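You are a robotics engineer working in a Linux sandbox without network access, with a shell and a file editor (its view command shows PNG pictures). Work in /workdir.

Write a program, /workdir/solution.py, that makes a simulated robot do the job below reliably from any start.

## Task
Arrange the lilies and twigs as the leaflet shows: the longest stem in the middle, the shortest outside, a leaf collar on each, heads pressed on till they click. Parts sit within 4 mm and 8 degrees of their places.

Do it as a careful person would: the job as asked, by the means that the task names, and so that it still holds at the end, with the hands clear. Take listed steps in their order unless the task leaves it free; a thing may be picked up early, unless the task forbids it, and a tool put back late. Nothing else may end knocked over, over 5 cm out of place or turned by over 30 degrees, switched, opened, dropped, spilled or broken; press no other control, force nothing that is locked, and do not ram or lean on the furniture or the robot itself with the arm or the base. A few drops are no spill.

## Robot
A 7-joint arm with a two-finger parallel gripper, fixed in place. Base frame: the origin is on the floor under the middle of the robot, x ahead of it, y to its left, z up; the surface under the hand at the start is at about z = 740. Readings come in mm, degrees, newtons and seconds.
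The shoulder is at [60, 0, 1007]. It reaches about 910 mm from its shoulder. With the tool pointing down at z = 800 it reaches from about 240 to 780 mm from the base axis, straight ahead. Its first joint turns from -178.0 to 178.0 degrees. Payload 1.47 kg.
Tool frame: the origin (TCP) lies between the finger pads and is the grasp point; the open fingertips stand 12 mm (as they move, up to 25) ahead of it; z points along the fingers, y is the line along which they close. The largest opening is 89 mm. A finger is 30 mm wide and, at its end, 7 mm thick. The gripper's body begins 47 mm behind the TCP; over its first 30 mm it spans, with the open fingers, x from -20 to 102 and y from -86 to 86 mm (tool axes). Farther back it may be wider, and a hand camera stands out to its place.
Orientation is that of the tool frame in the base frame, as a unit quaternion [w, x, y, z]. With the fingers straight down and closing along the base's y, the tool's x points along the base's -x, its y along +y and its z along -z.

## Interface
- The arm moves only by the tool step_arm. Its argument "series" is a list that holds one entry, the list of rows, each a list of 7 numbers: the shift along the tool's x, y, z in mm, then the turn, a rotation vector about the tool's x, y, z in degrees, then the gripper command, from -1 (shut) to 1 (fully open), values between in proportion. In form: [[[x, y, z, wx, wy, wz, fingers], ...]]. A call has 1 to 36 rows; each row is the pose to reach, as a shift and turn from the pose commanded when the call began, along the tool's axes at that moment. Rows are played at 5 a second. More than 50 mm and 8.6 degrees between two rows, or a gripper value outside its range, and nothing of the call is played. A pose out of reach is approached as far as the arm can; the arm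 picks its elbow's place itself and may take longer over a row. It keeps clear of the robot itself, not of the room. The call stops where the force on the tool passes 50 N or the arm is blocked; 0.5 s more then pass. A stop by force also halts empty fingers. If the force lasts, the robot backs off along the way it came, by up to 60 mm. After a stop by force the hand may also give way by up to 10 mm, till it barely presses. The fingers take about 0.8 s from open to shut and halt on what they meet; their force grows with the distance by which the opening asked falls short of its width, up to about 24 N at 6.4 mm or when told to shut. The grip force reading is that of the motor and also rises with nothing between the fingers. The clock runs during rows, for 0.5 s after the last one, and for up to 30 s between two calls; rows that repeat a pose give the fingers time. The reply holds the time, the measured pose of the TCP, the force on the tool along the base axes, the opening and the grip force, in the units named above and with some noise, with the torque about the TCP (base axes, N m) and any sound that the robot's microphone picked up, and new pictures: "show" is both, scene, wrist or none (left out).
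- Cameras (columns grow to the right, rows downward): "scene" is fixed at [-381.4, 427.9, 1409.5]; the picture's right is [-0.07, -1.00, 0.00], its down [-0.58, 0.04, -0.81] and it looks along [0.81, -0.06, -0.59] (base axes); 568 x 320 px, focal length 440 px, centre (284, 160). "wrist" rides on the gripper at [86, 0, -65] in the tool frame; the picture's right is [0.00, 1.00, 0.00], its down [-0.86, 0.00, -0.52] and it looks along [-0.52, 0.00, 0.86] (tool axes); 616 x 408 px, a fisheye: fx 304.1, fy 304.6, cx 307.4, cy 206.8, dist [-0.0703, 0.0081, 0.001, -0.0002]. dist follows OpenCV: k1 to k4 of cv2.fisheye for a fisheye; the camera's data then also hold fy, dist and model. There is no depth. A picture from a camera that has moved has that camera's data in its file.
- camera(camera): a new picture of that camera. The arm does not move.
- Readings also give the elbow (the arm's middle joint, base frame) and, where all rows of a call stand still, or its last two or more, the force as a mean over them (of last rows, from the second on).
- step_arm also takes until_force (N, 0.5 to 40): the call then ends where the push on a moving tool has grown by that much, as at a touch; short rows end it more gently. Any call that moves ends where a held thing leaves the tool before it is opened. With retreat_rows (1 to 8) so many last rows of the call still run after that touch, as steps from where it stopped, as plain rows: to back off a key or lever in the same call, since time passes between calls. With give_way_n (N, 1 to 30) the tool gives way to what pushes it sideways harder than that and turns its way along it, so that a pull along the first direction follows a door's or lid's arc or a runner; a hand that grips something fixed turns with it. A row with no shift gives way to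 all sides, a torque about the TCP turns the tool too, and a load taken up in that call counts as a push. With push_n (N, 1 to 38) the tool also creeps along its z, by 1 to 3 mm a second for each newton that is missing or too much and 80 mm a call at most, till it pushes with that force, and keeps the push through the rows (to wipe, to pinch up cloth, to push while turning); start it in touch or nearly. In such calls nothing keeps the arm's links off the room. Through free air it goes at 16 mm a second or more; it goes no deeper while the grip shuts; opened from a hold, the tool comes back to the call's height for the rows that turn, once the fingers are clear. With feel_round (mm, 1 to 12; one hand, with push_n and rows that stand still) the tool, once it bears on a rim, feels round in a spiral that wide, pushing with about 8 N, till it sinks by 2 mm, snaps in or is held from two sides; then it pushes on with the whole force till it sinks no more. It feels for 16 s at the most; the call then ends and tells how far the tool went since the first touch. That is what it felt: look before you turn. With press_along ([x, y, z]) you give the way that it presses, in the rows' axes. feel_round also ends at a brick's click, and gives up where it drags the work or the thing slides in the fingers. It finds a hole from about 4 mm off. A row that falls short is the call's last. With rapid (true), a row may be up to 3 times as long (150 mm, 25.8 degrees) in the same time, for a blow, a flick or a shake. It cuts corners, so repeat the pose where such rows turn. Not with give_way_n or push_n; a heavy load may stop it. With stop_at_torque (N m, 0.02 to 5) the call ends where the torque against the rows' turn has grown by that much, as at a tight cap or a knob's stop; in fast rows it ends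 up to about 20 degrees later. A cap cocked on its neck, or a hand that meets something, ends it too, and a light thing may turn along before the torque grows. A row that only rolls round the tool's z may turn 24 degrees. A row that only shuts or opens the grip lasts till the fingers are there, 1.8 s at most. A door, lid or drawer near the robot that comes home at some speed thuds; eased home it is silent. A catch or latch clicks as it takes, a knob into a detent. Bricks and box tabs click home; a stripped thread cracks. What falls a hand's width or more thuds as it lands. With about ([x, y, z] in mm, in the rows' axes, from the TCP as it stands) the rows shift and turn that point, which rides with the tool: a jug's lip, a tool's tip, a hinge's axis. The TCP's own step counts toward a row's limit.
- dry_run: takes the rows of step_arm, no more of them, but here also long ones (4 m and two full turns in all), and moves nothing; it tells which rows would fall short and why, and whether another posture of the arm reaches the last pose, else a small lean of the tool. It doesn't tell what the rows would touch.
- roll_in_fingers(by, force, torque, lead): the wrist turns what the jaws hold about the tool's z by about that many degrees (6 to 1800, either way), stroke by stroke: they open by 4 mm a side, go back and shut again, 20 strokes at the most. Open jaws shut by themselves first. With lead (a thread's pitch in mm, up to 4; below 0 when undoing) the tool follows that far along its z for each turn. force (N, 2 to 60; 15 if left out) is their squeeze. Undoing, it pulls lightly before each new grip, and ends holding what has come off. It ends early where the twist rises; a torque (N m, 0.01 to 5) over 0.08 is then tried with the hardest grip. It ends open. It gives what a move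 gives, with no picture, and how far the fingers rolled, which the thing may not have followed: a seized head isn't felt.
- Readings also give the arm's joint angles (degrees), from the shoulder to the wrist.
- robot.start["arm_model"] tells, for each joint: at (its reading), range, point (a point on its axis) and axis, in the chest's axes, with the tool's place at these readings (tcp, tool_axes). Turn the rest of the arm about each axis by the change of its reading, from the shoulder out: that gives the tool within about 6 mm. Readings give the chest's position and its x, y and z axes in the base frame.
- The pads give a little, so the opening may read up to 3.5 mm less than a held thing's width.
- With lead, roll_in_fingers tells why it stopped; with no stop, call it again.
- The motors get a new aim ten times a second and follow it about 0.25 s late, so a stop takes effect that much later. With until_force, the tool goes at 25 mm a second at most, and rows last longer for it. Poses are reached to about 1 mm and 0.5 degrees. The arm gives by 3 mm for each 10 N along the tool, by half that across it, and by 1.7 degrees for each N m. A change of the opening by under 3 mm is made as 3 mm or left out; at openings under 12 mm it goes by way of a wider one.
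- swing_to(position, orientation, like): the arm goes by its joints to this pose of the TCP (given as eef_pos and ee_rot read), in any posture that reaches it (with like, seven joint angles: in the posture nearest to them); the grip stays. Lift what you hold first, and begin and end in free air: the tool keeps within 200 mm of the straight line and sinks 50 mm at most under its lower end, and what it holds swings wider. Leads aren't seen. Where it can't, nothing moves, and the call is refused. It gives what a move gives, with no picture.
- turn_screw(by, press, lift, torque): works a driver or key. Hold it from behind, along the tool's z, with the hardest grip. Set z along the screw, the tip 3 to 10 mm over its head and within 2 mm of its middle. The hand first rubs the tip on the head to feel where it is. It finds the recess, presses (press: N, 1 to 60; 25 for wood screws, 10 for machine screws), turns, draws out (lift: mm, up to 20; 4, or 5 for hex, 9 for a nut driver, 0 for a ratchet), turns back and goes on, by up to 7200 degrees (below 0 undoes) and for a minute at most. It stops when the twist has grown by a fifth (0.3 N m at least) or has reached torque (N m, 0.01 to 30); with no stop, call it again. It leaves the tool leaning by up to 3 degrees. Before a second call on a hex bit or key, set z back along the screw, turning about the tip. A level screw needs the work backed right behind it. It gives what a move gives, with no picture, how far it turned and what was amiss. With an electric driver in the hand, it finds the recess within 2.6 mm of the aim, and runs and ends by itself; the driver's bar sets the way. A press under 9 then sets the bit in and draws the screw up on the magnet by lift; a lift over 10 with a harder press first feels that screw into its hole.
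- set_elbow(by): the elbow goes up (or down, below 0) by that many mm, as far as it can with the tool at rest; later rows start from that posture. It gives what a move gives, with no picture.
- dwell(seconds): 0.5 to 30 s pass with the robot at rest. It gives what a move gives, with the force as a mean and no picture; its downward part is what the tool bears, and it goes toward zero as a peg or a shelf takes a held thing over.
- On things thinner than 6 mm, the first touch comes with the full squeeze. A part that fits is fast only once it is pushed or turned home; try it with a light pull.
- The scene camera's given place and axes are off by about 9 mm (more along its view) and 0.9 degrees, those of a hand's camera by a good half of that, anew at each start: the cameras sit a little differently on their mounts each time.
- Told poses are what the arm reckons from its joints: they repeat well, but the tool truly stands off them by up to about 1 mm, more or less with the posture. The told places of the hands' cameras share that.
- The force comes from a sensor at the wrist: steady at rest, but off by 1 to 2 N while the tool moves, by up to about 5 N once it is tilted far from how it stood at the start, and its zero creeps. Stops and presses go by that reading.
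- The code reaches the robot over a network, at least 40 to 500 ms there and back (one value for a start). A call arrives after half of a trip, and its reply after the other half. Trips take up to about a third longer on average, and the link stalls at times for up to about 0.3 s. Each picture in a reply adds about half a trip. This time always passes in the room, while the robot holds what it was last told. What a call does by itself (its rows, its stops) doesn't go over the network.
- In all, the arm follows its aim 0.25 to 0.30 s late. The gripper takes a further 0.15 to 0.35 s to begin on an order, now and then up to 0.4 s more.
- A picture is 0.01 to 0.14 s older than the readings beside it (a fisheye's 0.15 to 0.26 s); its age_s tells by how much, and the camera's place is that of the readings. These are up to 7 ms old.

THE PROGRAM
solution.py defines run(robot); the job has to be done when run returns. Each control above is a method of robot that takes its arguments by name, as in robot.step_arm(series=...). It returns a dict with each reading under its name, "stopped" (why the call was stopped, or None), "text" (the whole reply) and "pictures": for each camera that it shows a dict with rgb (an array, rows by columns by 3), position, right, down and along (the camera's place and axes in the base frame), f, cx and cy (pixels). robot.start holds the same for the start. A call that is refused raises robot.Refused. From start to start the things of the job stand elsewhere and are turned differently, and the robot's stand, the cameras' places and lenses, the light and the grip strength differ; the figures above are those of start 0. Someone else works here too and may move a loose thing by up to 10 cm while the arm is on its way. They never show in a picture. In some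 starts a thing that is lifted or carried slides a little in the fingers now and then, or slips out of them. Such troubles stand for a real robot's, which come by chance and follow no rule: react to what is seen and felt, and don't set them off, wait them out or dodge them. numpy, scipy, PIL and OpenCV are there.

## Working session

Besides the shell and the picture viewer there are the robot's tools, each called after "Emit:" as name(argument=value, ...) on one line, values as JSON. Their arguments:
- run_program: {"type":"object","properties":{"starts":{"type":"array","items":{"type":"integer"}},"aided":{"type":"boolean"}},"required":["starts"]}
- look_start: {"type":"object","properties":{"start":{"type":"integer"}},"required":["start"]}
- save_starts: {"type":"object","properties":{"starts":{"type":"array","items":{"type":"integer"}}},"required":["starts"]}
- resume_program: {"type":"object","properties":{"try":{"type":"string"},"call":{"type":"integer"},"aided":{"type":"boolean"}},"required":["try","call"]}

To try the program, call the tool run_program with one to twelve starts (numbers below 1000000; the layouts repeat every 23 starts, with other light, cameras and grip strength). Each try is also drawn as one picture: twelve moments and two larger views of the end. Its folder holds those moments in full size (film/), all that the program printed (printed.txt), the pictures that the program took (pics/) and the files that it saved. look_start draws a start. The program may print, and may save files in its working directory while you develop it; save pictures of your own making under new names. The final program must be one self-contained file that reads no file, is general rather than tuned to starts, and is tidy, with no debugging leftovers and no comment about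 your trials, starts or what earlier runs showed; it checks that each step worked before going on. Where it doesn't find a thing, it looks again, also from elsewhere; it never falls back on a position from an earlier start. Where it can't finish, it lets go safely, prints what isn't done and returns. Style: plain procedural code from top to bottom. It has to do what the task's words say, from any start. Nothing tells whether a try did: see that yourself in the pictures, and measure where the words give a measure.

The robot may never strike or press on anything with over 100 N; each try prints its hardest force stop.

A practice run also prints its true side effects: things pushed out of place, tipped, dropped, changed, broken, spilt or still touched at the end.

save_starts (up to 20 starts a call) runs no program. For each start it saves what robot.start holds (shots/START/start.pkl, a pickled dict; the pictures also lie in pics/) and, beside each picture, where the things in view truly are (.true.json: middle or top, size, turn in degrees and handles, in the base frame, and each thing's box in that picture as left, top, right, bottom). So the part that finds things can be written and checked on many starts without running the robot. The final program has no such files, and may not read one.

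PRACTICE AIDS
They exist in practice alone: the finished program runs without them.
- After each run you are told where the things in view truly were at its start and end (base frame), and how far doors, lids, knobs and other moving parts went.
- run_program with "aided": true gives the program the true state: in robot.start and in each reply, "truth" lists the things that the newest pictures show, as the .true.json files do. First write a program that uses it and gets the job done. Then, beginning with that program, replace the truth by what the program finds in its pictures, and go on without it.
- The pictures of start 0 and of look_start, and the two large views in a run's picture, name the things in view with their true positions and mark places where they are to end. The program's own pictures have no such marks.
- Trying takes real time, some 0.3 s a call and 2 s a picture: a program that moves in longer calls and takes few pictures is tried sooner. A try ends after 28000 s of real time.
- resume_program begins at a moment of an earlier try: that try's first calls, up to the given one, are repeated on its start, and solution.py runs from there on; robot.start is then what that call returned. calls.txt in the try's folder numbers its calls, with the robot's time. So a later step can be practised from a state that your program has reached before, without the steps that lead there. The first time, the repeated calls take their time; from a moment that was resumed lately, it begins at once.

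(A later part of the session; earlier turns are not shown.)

View /workdir/v/sf.png

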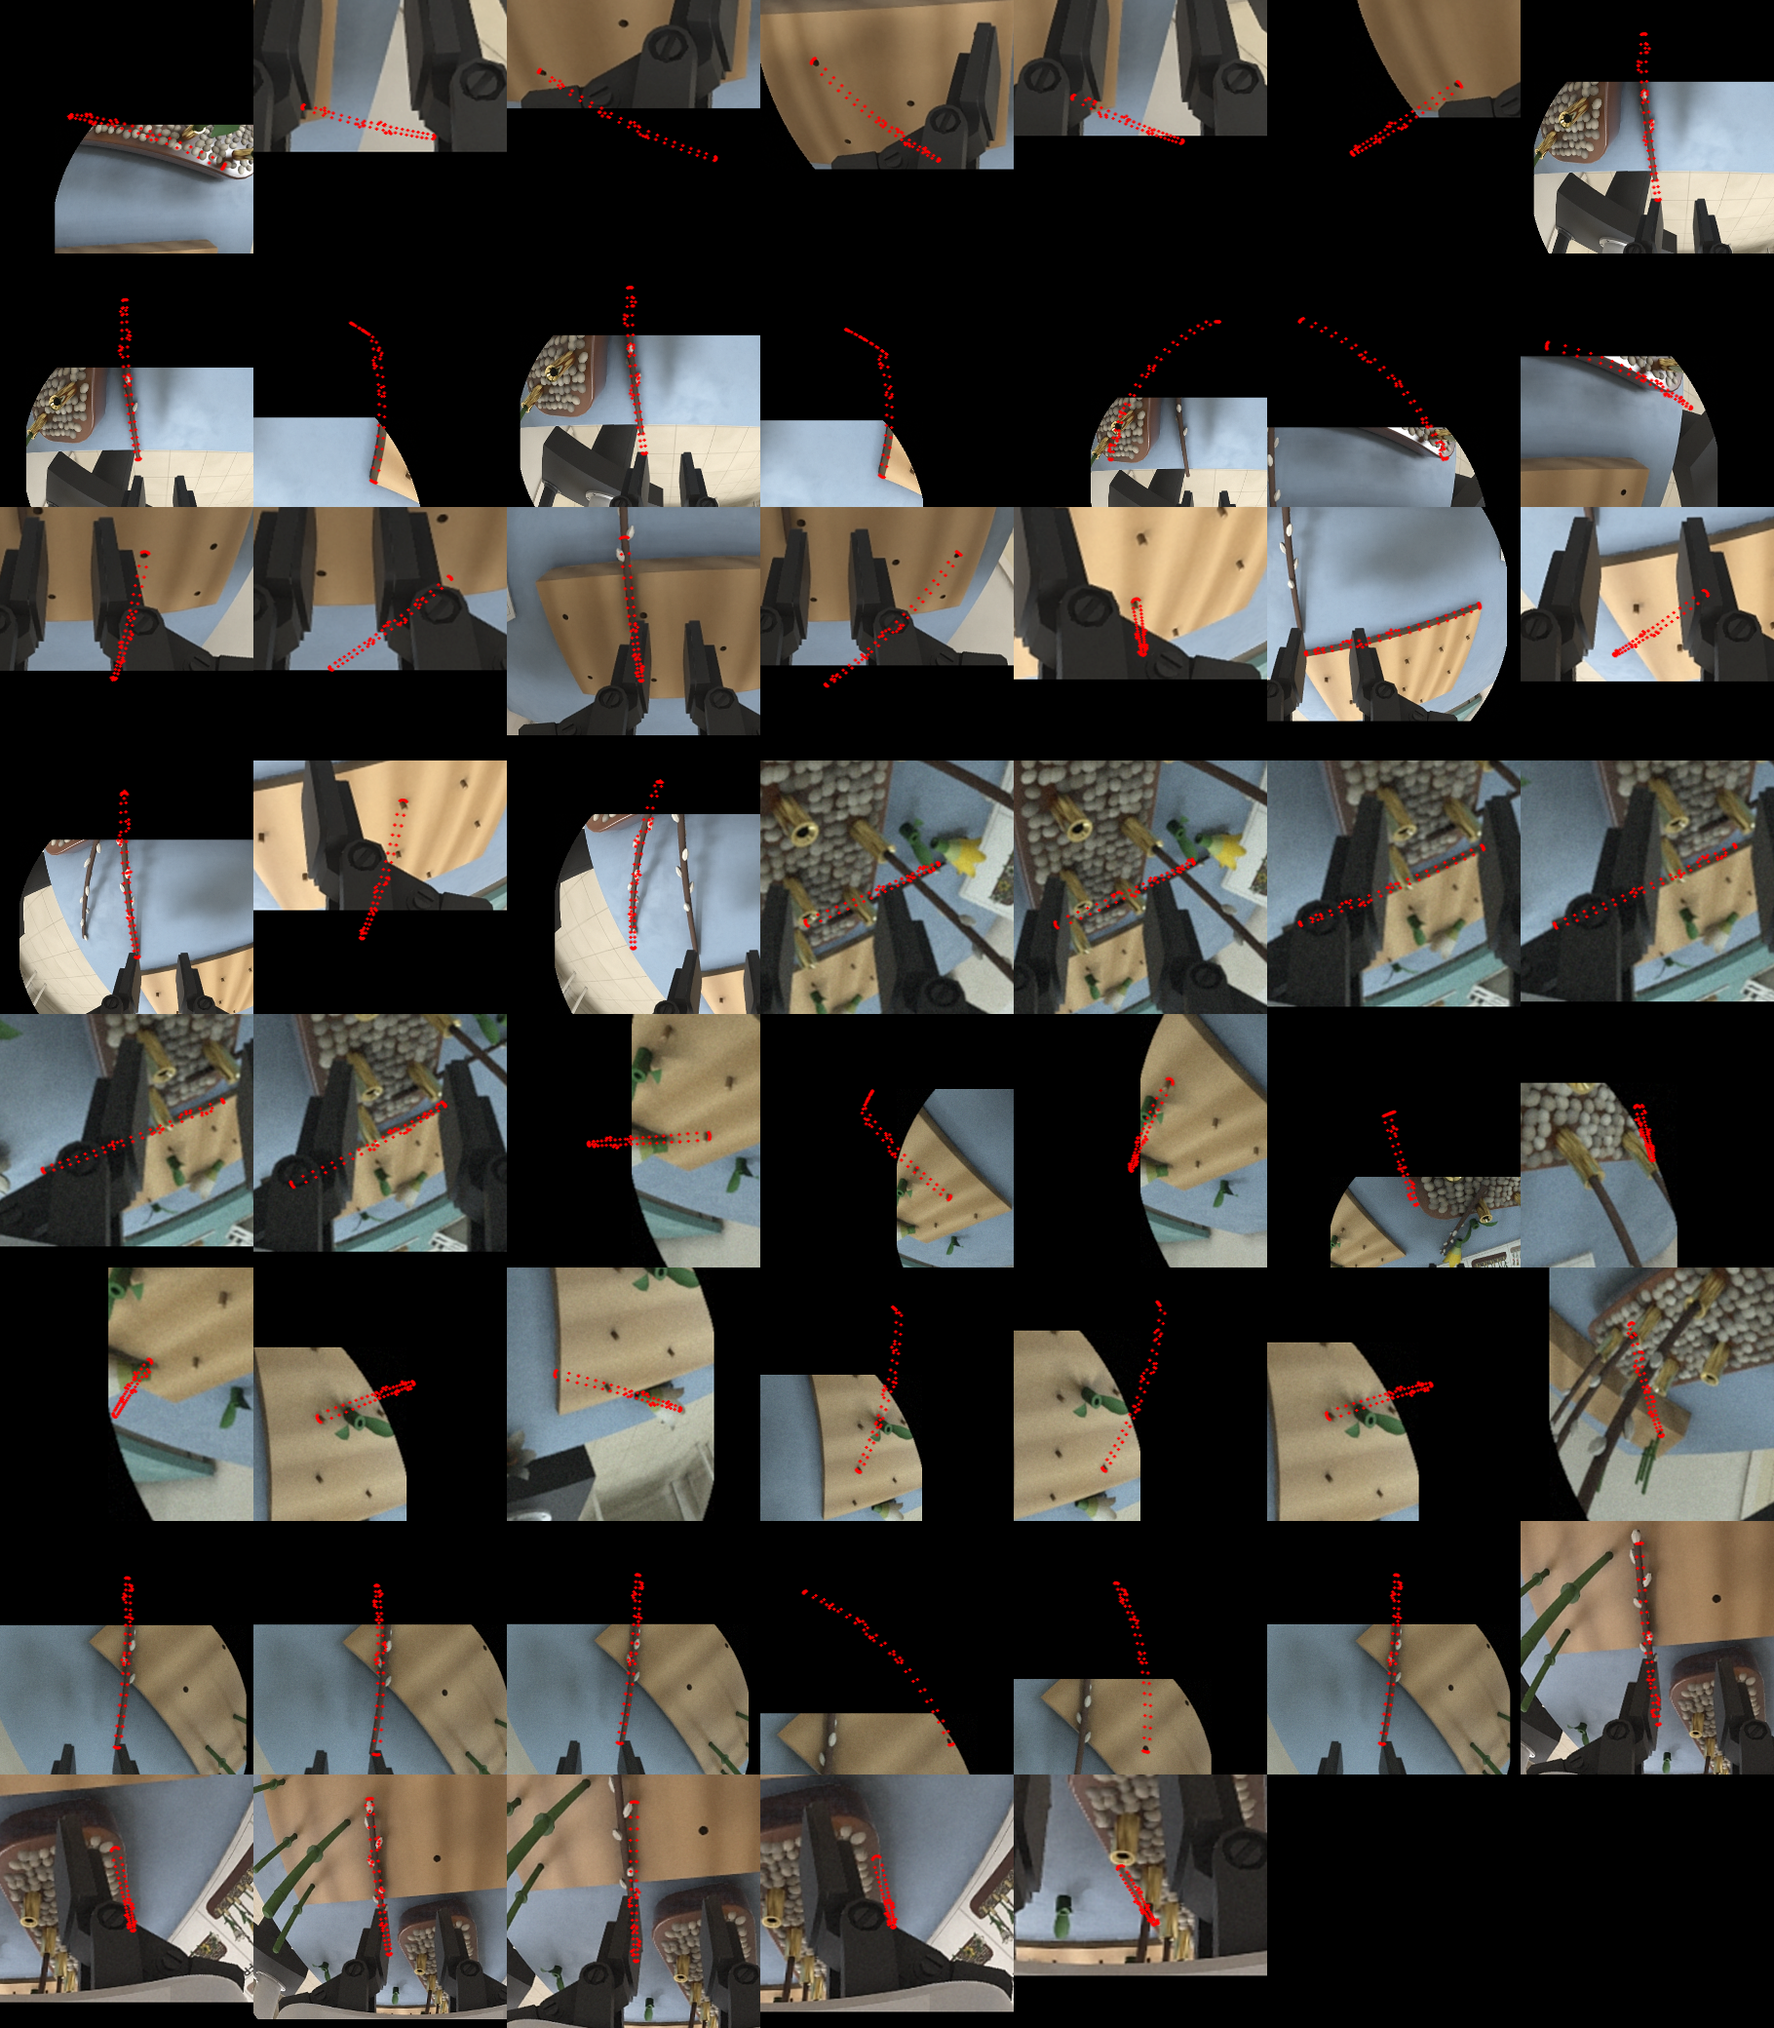

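```bash
cd /workdir && wc -l src/*.py && cat src/p1*.py
```

```text
   281 src/p1.py
   288 src/p2.py
   221 src/p3.py
   330 src/p4.py
   439 src/p5.py
   378 src/p6.py
   556 src/p7.py
  2493 total
"""Arranges silk lilies and willow twigs in their stand, in the order of the leaflet.

Lengths are in mm and angles in degrees. A pose is a 4 x 4 matrix, in the base frame unless
said otherwise. A part's origin is the middle of its foot and its z runs along its axis.
"""
from contextlib import suppress
from functools import cache
from itertools import islice, product

import cv2
import numpy as np
from numpy.linalg import inv, norm
from scipy.optimize import least_squares
from scipy.spatial import cKDTree
from scipy.spatial.transform import Rotation


class Record:
    """A bundle of named values."""

    def __init__(self, **values):
        vars(self).update(values)


class Trouble(Exception):
    """A step did not work out and has to be begun again from a fresh look."""


S = Record()    # what is known of the robot and the table; filled in by run()


# ---------------------------------------------------------------- geometry

UP = np.array([0.0, 0.0, 1.0])


def unit(v):
    return v / (norm(v, axis=-1, keepdims=True) + 1e-9)


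def vectors(x, y, z):
    return np.stack(np.broadcast_arrays(x, y, z), -1).astype(float)


def pose_of(position, axes=np.eye(3)):
    position, axes = np.asarray(position, float), np.asarray(axes, float)
    pose = np.zeros(np.broadcast_shapes(position.shape[:-1], axes.shape[:-2]) + (4, 4))
    pose[..., :3, :3], pose[..., :3, 3], pose[..., 3, 3] = axes, position, 1
    return pose


def shift(x=0, y=0, z=0):
    return pose_of(vectors(x, y, z))


def turn(x=0, y=0, z=0):
    """The rotation by this rotation vector."""
    vector = vectors(x, y, z)
    axes = Rotation.from_rotvec(vector.reshape(-1, 3), degrees=True).as_matrix()
    return pose_of(np.zeros(3), axes.reshape(vector.shape[:-1] + (3, 3)))


def hand_axes(heading, tilt):
    """The tool pointing down, its camera toward the heading, its fingers leaning that way by tilt."""
    return turn(z=heading) @ turn(y=np.negative(tilt)) @ turn(x=180)


def rotation_vector(pose):
    return Rotation.from_matrix(pose[..., :3, :3]).as_rotvec(degrees=True)


def apply(pose, points):
    """Points (n, 3) carried by one pose or by a stack of poses."""
    return np.asarray(points) @ np.swapaxes(pose[..., :3, :3], -1, -2) + pose[..., None, :3, 3]


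def point_of(pose, x=0, y=0, z=0):
    return pose[..., :3, :3] @ np.array([x, y, z], float) + pose[..., :3, 3]


def between(a, b, shares):
    """Poses on the straight way from a to b."""
    way = inv(a) @ b
    shares = np.asarray(shares, float)[:, None]
    return a @ pose_of(shares * way[:3, 3]) @ turn(*(shares * rotation_vector(way)).T)


def apart(a, b):
    """The distance and the angle between two poses."""
    way = inv(a) @ b
    return norm(way[..., :3, 3], axis=-1), norm(rotation_vector(way), axis=-1)


def angle_between(a, b):
    return np.degrees(np.arctan2(norm(np.cross(a, b)), a @ b))


def bearing(v):
    return np.degrees(np.arctan2(v[..., 1], v[..., 0]))


def cos(angle):
    return np.cos(np.radians(angle))


def sin(angle):
    return np.sin(np.radians(angle))


def combinations(*values):
    """Every combination of the values, as one flat array for each argument."""
    return [a.ravel() for a in np.meshgrid(*values, indexing="ij")]


def ramp(value, zero, one):
    return np.clip((value - zero) / (one - zero), 0, 1)


# ---------------------------------------------------------------- the parts and the fixtures

TABLE, GREEN, PLANT, WHITE, YELLOW, BRASS, WOOD, BARK, THING, LIGHT = range(10)    # colour classes

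STEM_LENGTH = {"long": 150, "medium": 125, "short": 100}
TWIG_LENGTH = 209.5
BUD_HEIGHTS = np.array([71, 91, 107, 122, 140, 156, 172, 190, 206])
BUD_ANGLES = 137.5 * np.arange(9)
SOCKET_DEPTH, RACK_DEPTH = 27.5, 30
COLLAR_DROP = 52      # a collar rests this far under the top of its stem
HEAD_DEPTH = 12.5     # a head has clicked when the stem is this deep in it
HEAD_HEIGHT = 61.5

# The sockets in the stand's frame: x and y of the mouth, then the lean toward x and toward y.
SOCKET_TABLE = [(-132, -22.3, -10, 0), (-66, -22.3, -5, 0), (0, -22.3, 0, 0), (66, -22.3, 5, 0),
                (132, -22.3, 10, 0), (-103, 30.3, -7, 7), (-35, 30.3, -3, 7), (35, 30.3, 3, 7),
                (103, 30.3, 7, 7)]
SOCKETS = [shift(x, y, 65.5) @ turn(-back, side) @ shift(z=-SOCKET_DEPTH)
           for x, y, side, back in SOCKET_TABLE]

# The fixtures' footprints (x and y from, x and y to), their heights, and the pegs of the board.
FOOTPRINTS = {"board": (-120, -140, 120, 140), "rack": (-82, -132, 82, 132),
              "stand": (-165, -52, 165, 52), "leaflet": (-210, 0, 210, 195)}
HEIGHTS = {"board": 12, "rack": 36, "stand": 42, "leaflet": 265}
PEGS = np.array([(x, y, 18) for x, ys in ((70, (-115, -57.5, 0, 57.5, 115)), (-10, (-95, 0, 95)),
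                                          (-95, (-47.5, 47.5))) for y in ys])

# The leaflet's steps: which part goes to which socket, and how it is turned there.
STEPS = [("twig", 5, 0), ("twig", 6, 0), ("twig", 7, 0), ("twig", 8, 0),
         ("long", 2, 0), ("medium", 1, 0), ("medium", 3, 0), ("short", 0, 0), ("short", 4, 0),
         ("collar", 0, 55), ("collar", 4, 125), ("collar", 1, 115), ("collar", 3, 65),
         ("collar", 2, 80),
         ("white", 0, 0), ("white", 4, 0), ("yellow", 1, 0), ("yellow", 3, 0), ("white", 2, 0)]
RODS, HEADS = ("twig", *STEM_LENGTH), ("white", "yellow")
SORTS = {"twig": "twig", **dict.fromkeys(STEM_LENGTH, "stem"), "collar": "collar",
         **dict.fromkeys(HEADS, "head")}
NAMES = {"twig": "twig", **{kind: f"{kind} stem" for kind in STEM_LENGTH}, "collar": "leaf collar",
         **{kind: f"{kind} head" for kind in HEADS}}

# A shape is made of:
#   tubes: bodies of revolution (pose, h0, r0, h1, r1, colour, ends that show against others),
#   rims:  fixed edge points (points, outward directions, colour),
#   balls: spheres (x, y, z, radius) that fill it,
#   patches: convex pieces (corners, colour), for telling what hides what.


def balls_along(profile, pitch=5):
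    heights, radii = np.transpose(profile)
    h = np.linspace(heights[0], heights[-1], int(np.ptp(heights) / pitch) + 2)
    return np.column_stack([0 * h, 0 * h, h, np.interp(h, heights, radii)])


def blade(profile, angles):
    """The edges, their outward directions, the ribs and the strips of leaves round the axis.

    The profile lists radius, height and half width from the root to the tip."""
    r, h, w = np.transpose(profile)
    tip = unit(vectors(r[-1] - r[-2], 0, h[-1] - h[-2]))
    edge = np.vstack([vectors(r, w, h)[:-1], vectors(r, -w, h)[:-1], [[r[-1], 0, h[-1]]]])
    out = np.vstack([[[0, 1, 0]] * (len(r) - 1), [[0, -1, 0]] * (len(r) - 1), [tip]])
    spins = turn(z=angles)
    strips = np.stack([vectors(r, side * w, h)[k:len(r) - 1 + k] for k in (0, 1) for side in (1, -1)], 1)
    return *[apply(spins, p).reshape(-1, 3) for p in (edge, out, vectors(r, 0, h)[:-1])], [
        apply(spin, strip) for spin in spins for strip in strips]


def patches_of(tubes, strips, colour):
    angle = np.arange(0, 360, 30)
    ring = vectors(cos(angle), sin(angle), 0)
    return [(np.vstack([r0 * ring + h0 * UP, r1 * ring + h1 * UP]), shade)
            for _, h0, r0, h1, r1, shade, _ in tubes] + [(strip, colour) for strip in strips]


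def stem_shape(length):
    bead = length - 53
    return Record(tubes=[(np.eye(4), 0, 3, length, 3, GREEN, (0, 1)),
                         (np.eye(4), bead - 2.8, 5.3, bead - 1.2, 5.3, GREEN, (0, 1))], rims=[],
                  balls=np.vstack([balls_along([(3, 3), (length - 2, 3)]), [0, 0, bead - 2, 5.5]]),
                  middle=length / 2, band=2)


def twig_shape():
    buds = vectors(4.8 * cos(BUD_ANGLES), 4.8 * sin(BUD_ANGLES), BUD_HEIGHTS)
    return Record(tubes=[(np.eye(4), 0, 3, TWIG_LENGTH, 2.2, BARK, (0, 1))], rims=[], buds=buds,
                  balls=np.vstack([balls_along([(3, 3), (TWIG_LENGTH - 1, 2.3)]),
                                   np.column_stack([buds, np.full(9, 3.2)])]),
                  middle=TWIG_LENGTH / 2, band=2)


def collar_shape():
    leaf = [(12, 13.7, 5.2), (17, 20, 7.1), (22, 24, 7.3), (27, 27, 6.7), (32, 28.4, 5.3),
            (37, 28.8, 3.2), (41.4, 28.2, 0)]
    edge, out, rib, strips = blade(leaf, [0, 180])
    tubes, fill = [(np.eye(4), 0, 7, 15, 7, GREEN, (0, 1))], np.vstack([edge * [1, 0.7, 1], rib])
    return Record(tubes=tubes, rims=[(edge, out, GREEN)], patches=patches_of(tubes, strips, GREEN),
                  balls=np.vstack([balls_along([(6, 7), (9, 7)]),
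                                   np.column_stack([fill, np.full(len(fill), 2)])]),
                  middle=12, band=2)


def head_shape(colour):
    petal = [(17, 51, 7.8), (19, 56, 8), (22.5, 60, 5.8), (27.4, 61.3, 0)]
    edge, out, rib, strips = blade(petal, np.arange(0, 360, 60))
    tubes = [(np.eye(4), 0, 6.75, 18, 6.75, GREEN, (0,)), (np.eye(4), 18, 7.4, 30.6, 13.4, PLANT, ()),
             (np.eye(4), 30.6, 13.4, 50, 17.9, colour, ())]
    fill = np.vstack([edge, rib])
    return Record(tubes=tubes, rims=[(edge, out, colour)], patches=patches_of(tubes, strips, colour),
                  balls=np.vstack([balls_along([(5, 6.75), (17, 6.75), (31, 12.5), (46, 16.5)]),
                                   np.column_stack([fill, np.full(len(fill), 1.5)])]),
                  middle=30, band=2)


def block_shape(length, width, height, colour, corner=0):
    """A block on the table, known by its upright sides."""
    x, y = np.linspace(-1, 1, 14) * (length / 2 - corner - 4), np.linspace(-1, 1, 10) * (
        width / 2 - corner - 4)
    edge = np.vstack([vectors(x, width / 2, 0), vectors(x, -width / 2, 0),
                      vectors(length / 2, y, 0), vectors(-length / 2, y, 0)])
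    out = np.repeat([[0, 1, 0], [0, -1, 0], [1, 0, 0], [-1, 0, 0]], [14, 14, 10, 10], axis=0)
    return Record(tubes=[], rims=[], sides=(edge, out, colour),
                  size=np.array([length, width, height]), middle=0, band=7)


def sockets_shape():
    """Brass tubes, each with a bright lip round a dark hole."""
    angle = np.arange(0, 360, 30)
    ring = vectors(cos(angle), sin(angle), 0)
    lip, out = np.vstack([7 * ring, 4 * ring]) + SOCKET_DEPTH * UP, np.vstack([ring, -ring])
    return Record(tubes=[(socket, 8, 6.3, 23, 6.3, BRASS, ()) for socket in SOCKETS],
                  rims=[(apply(socket, lip), out, LIGHT) for socket in SOCKETS], middle=0, band=1.4)


def stand_shape():
    shape = block_shape(330, 105, 35, WOOD, corner=25)
    shape.tubes = [(socket, 8, 6.3, 25, 6.3, BRASS, ()) for socket in SOCKETS]
    return shape


def leaflet_shape():
    """The leaflet's origin is the middle of its front edge; its face leans back along y."""
    x, rise = np.linspace(-200, 200, 20), np.linspace(10, 250, 12)
    edge = np.vstack([vectors(x, 0, 1), vectors(210, 0.6 * rise, rise),
                      vectors(-210, 0.6 * rise, rise)])
    out = np.repeat([[0, -1, 0], [1, 0, 0], [-1, 0, 0]], [20, 12, 12], axis=0)
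    return Record(tubes=[], rims=[(edge, out, THING)], middle=0, band=8)


SHAPES = {"twig": twig_shape(), "collar": collar_shape(), "white": head_shape(WHITE),
          "yellow": head_shape(YELLOW), "stand": stand_shape(), "leaflet": leaflet_shape(),
          "sockets": sockets_shape(),
          "board": block_shape(240, 280, 12, WOOD), "rack": block_shape(165, 265, 36, WOOD),
          **{name: stem_shape(length) for name, length in STEM_LENGTH.items()}}


@cache
def sunk_shape(kind):
    """What shows of a rod whose foot is in the rack or in a socket."""
    shape, (frame, _, *rest, _) = SHAPES[kind], SHAPES[kind].tubes[0]
    return Record(**{**vars(shape), "tubes": [(frame, RACK_DEPTH + 3, *rest, (1,)), *shape.tubes[1:]]})


def shape_at(kind, pose):
    return sunk_shape(kind) if kind in RODS and pose[2, 2] > 0.9 else SHAPES[kind]
```

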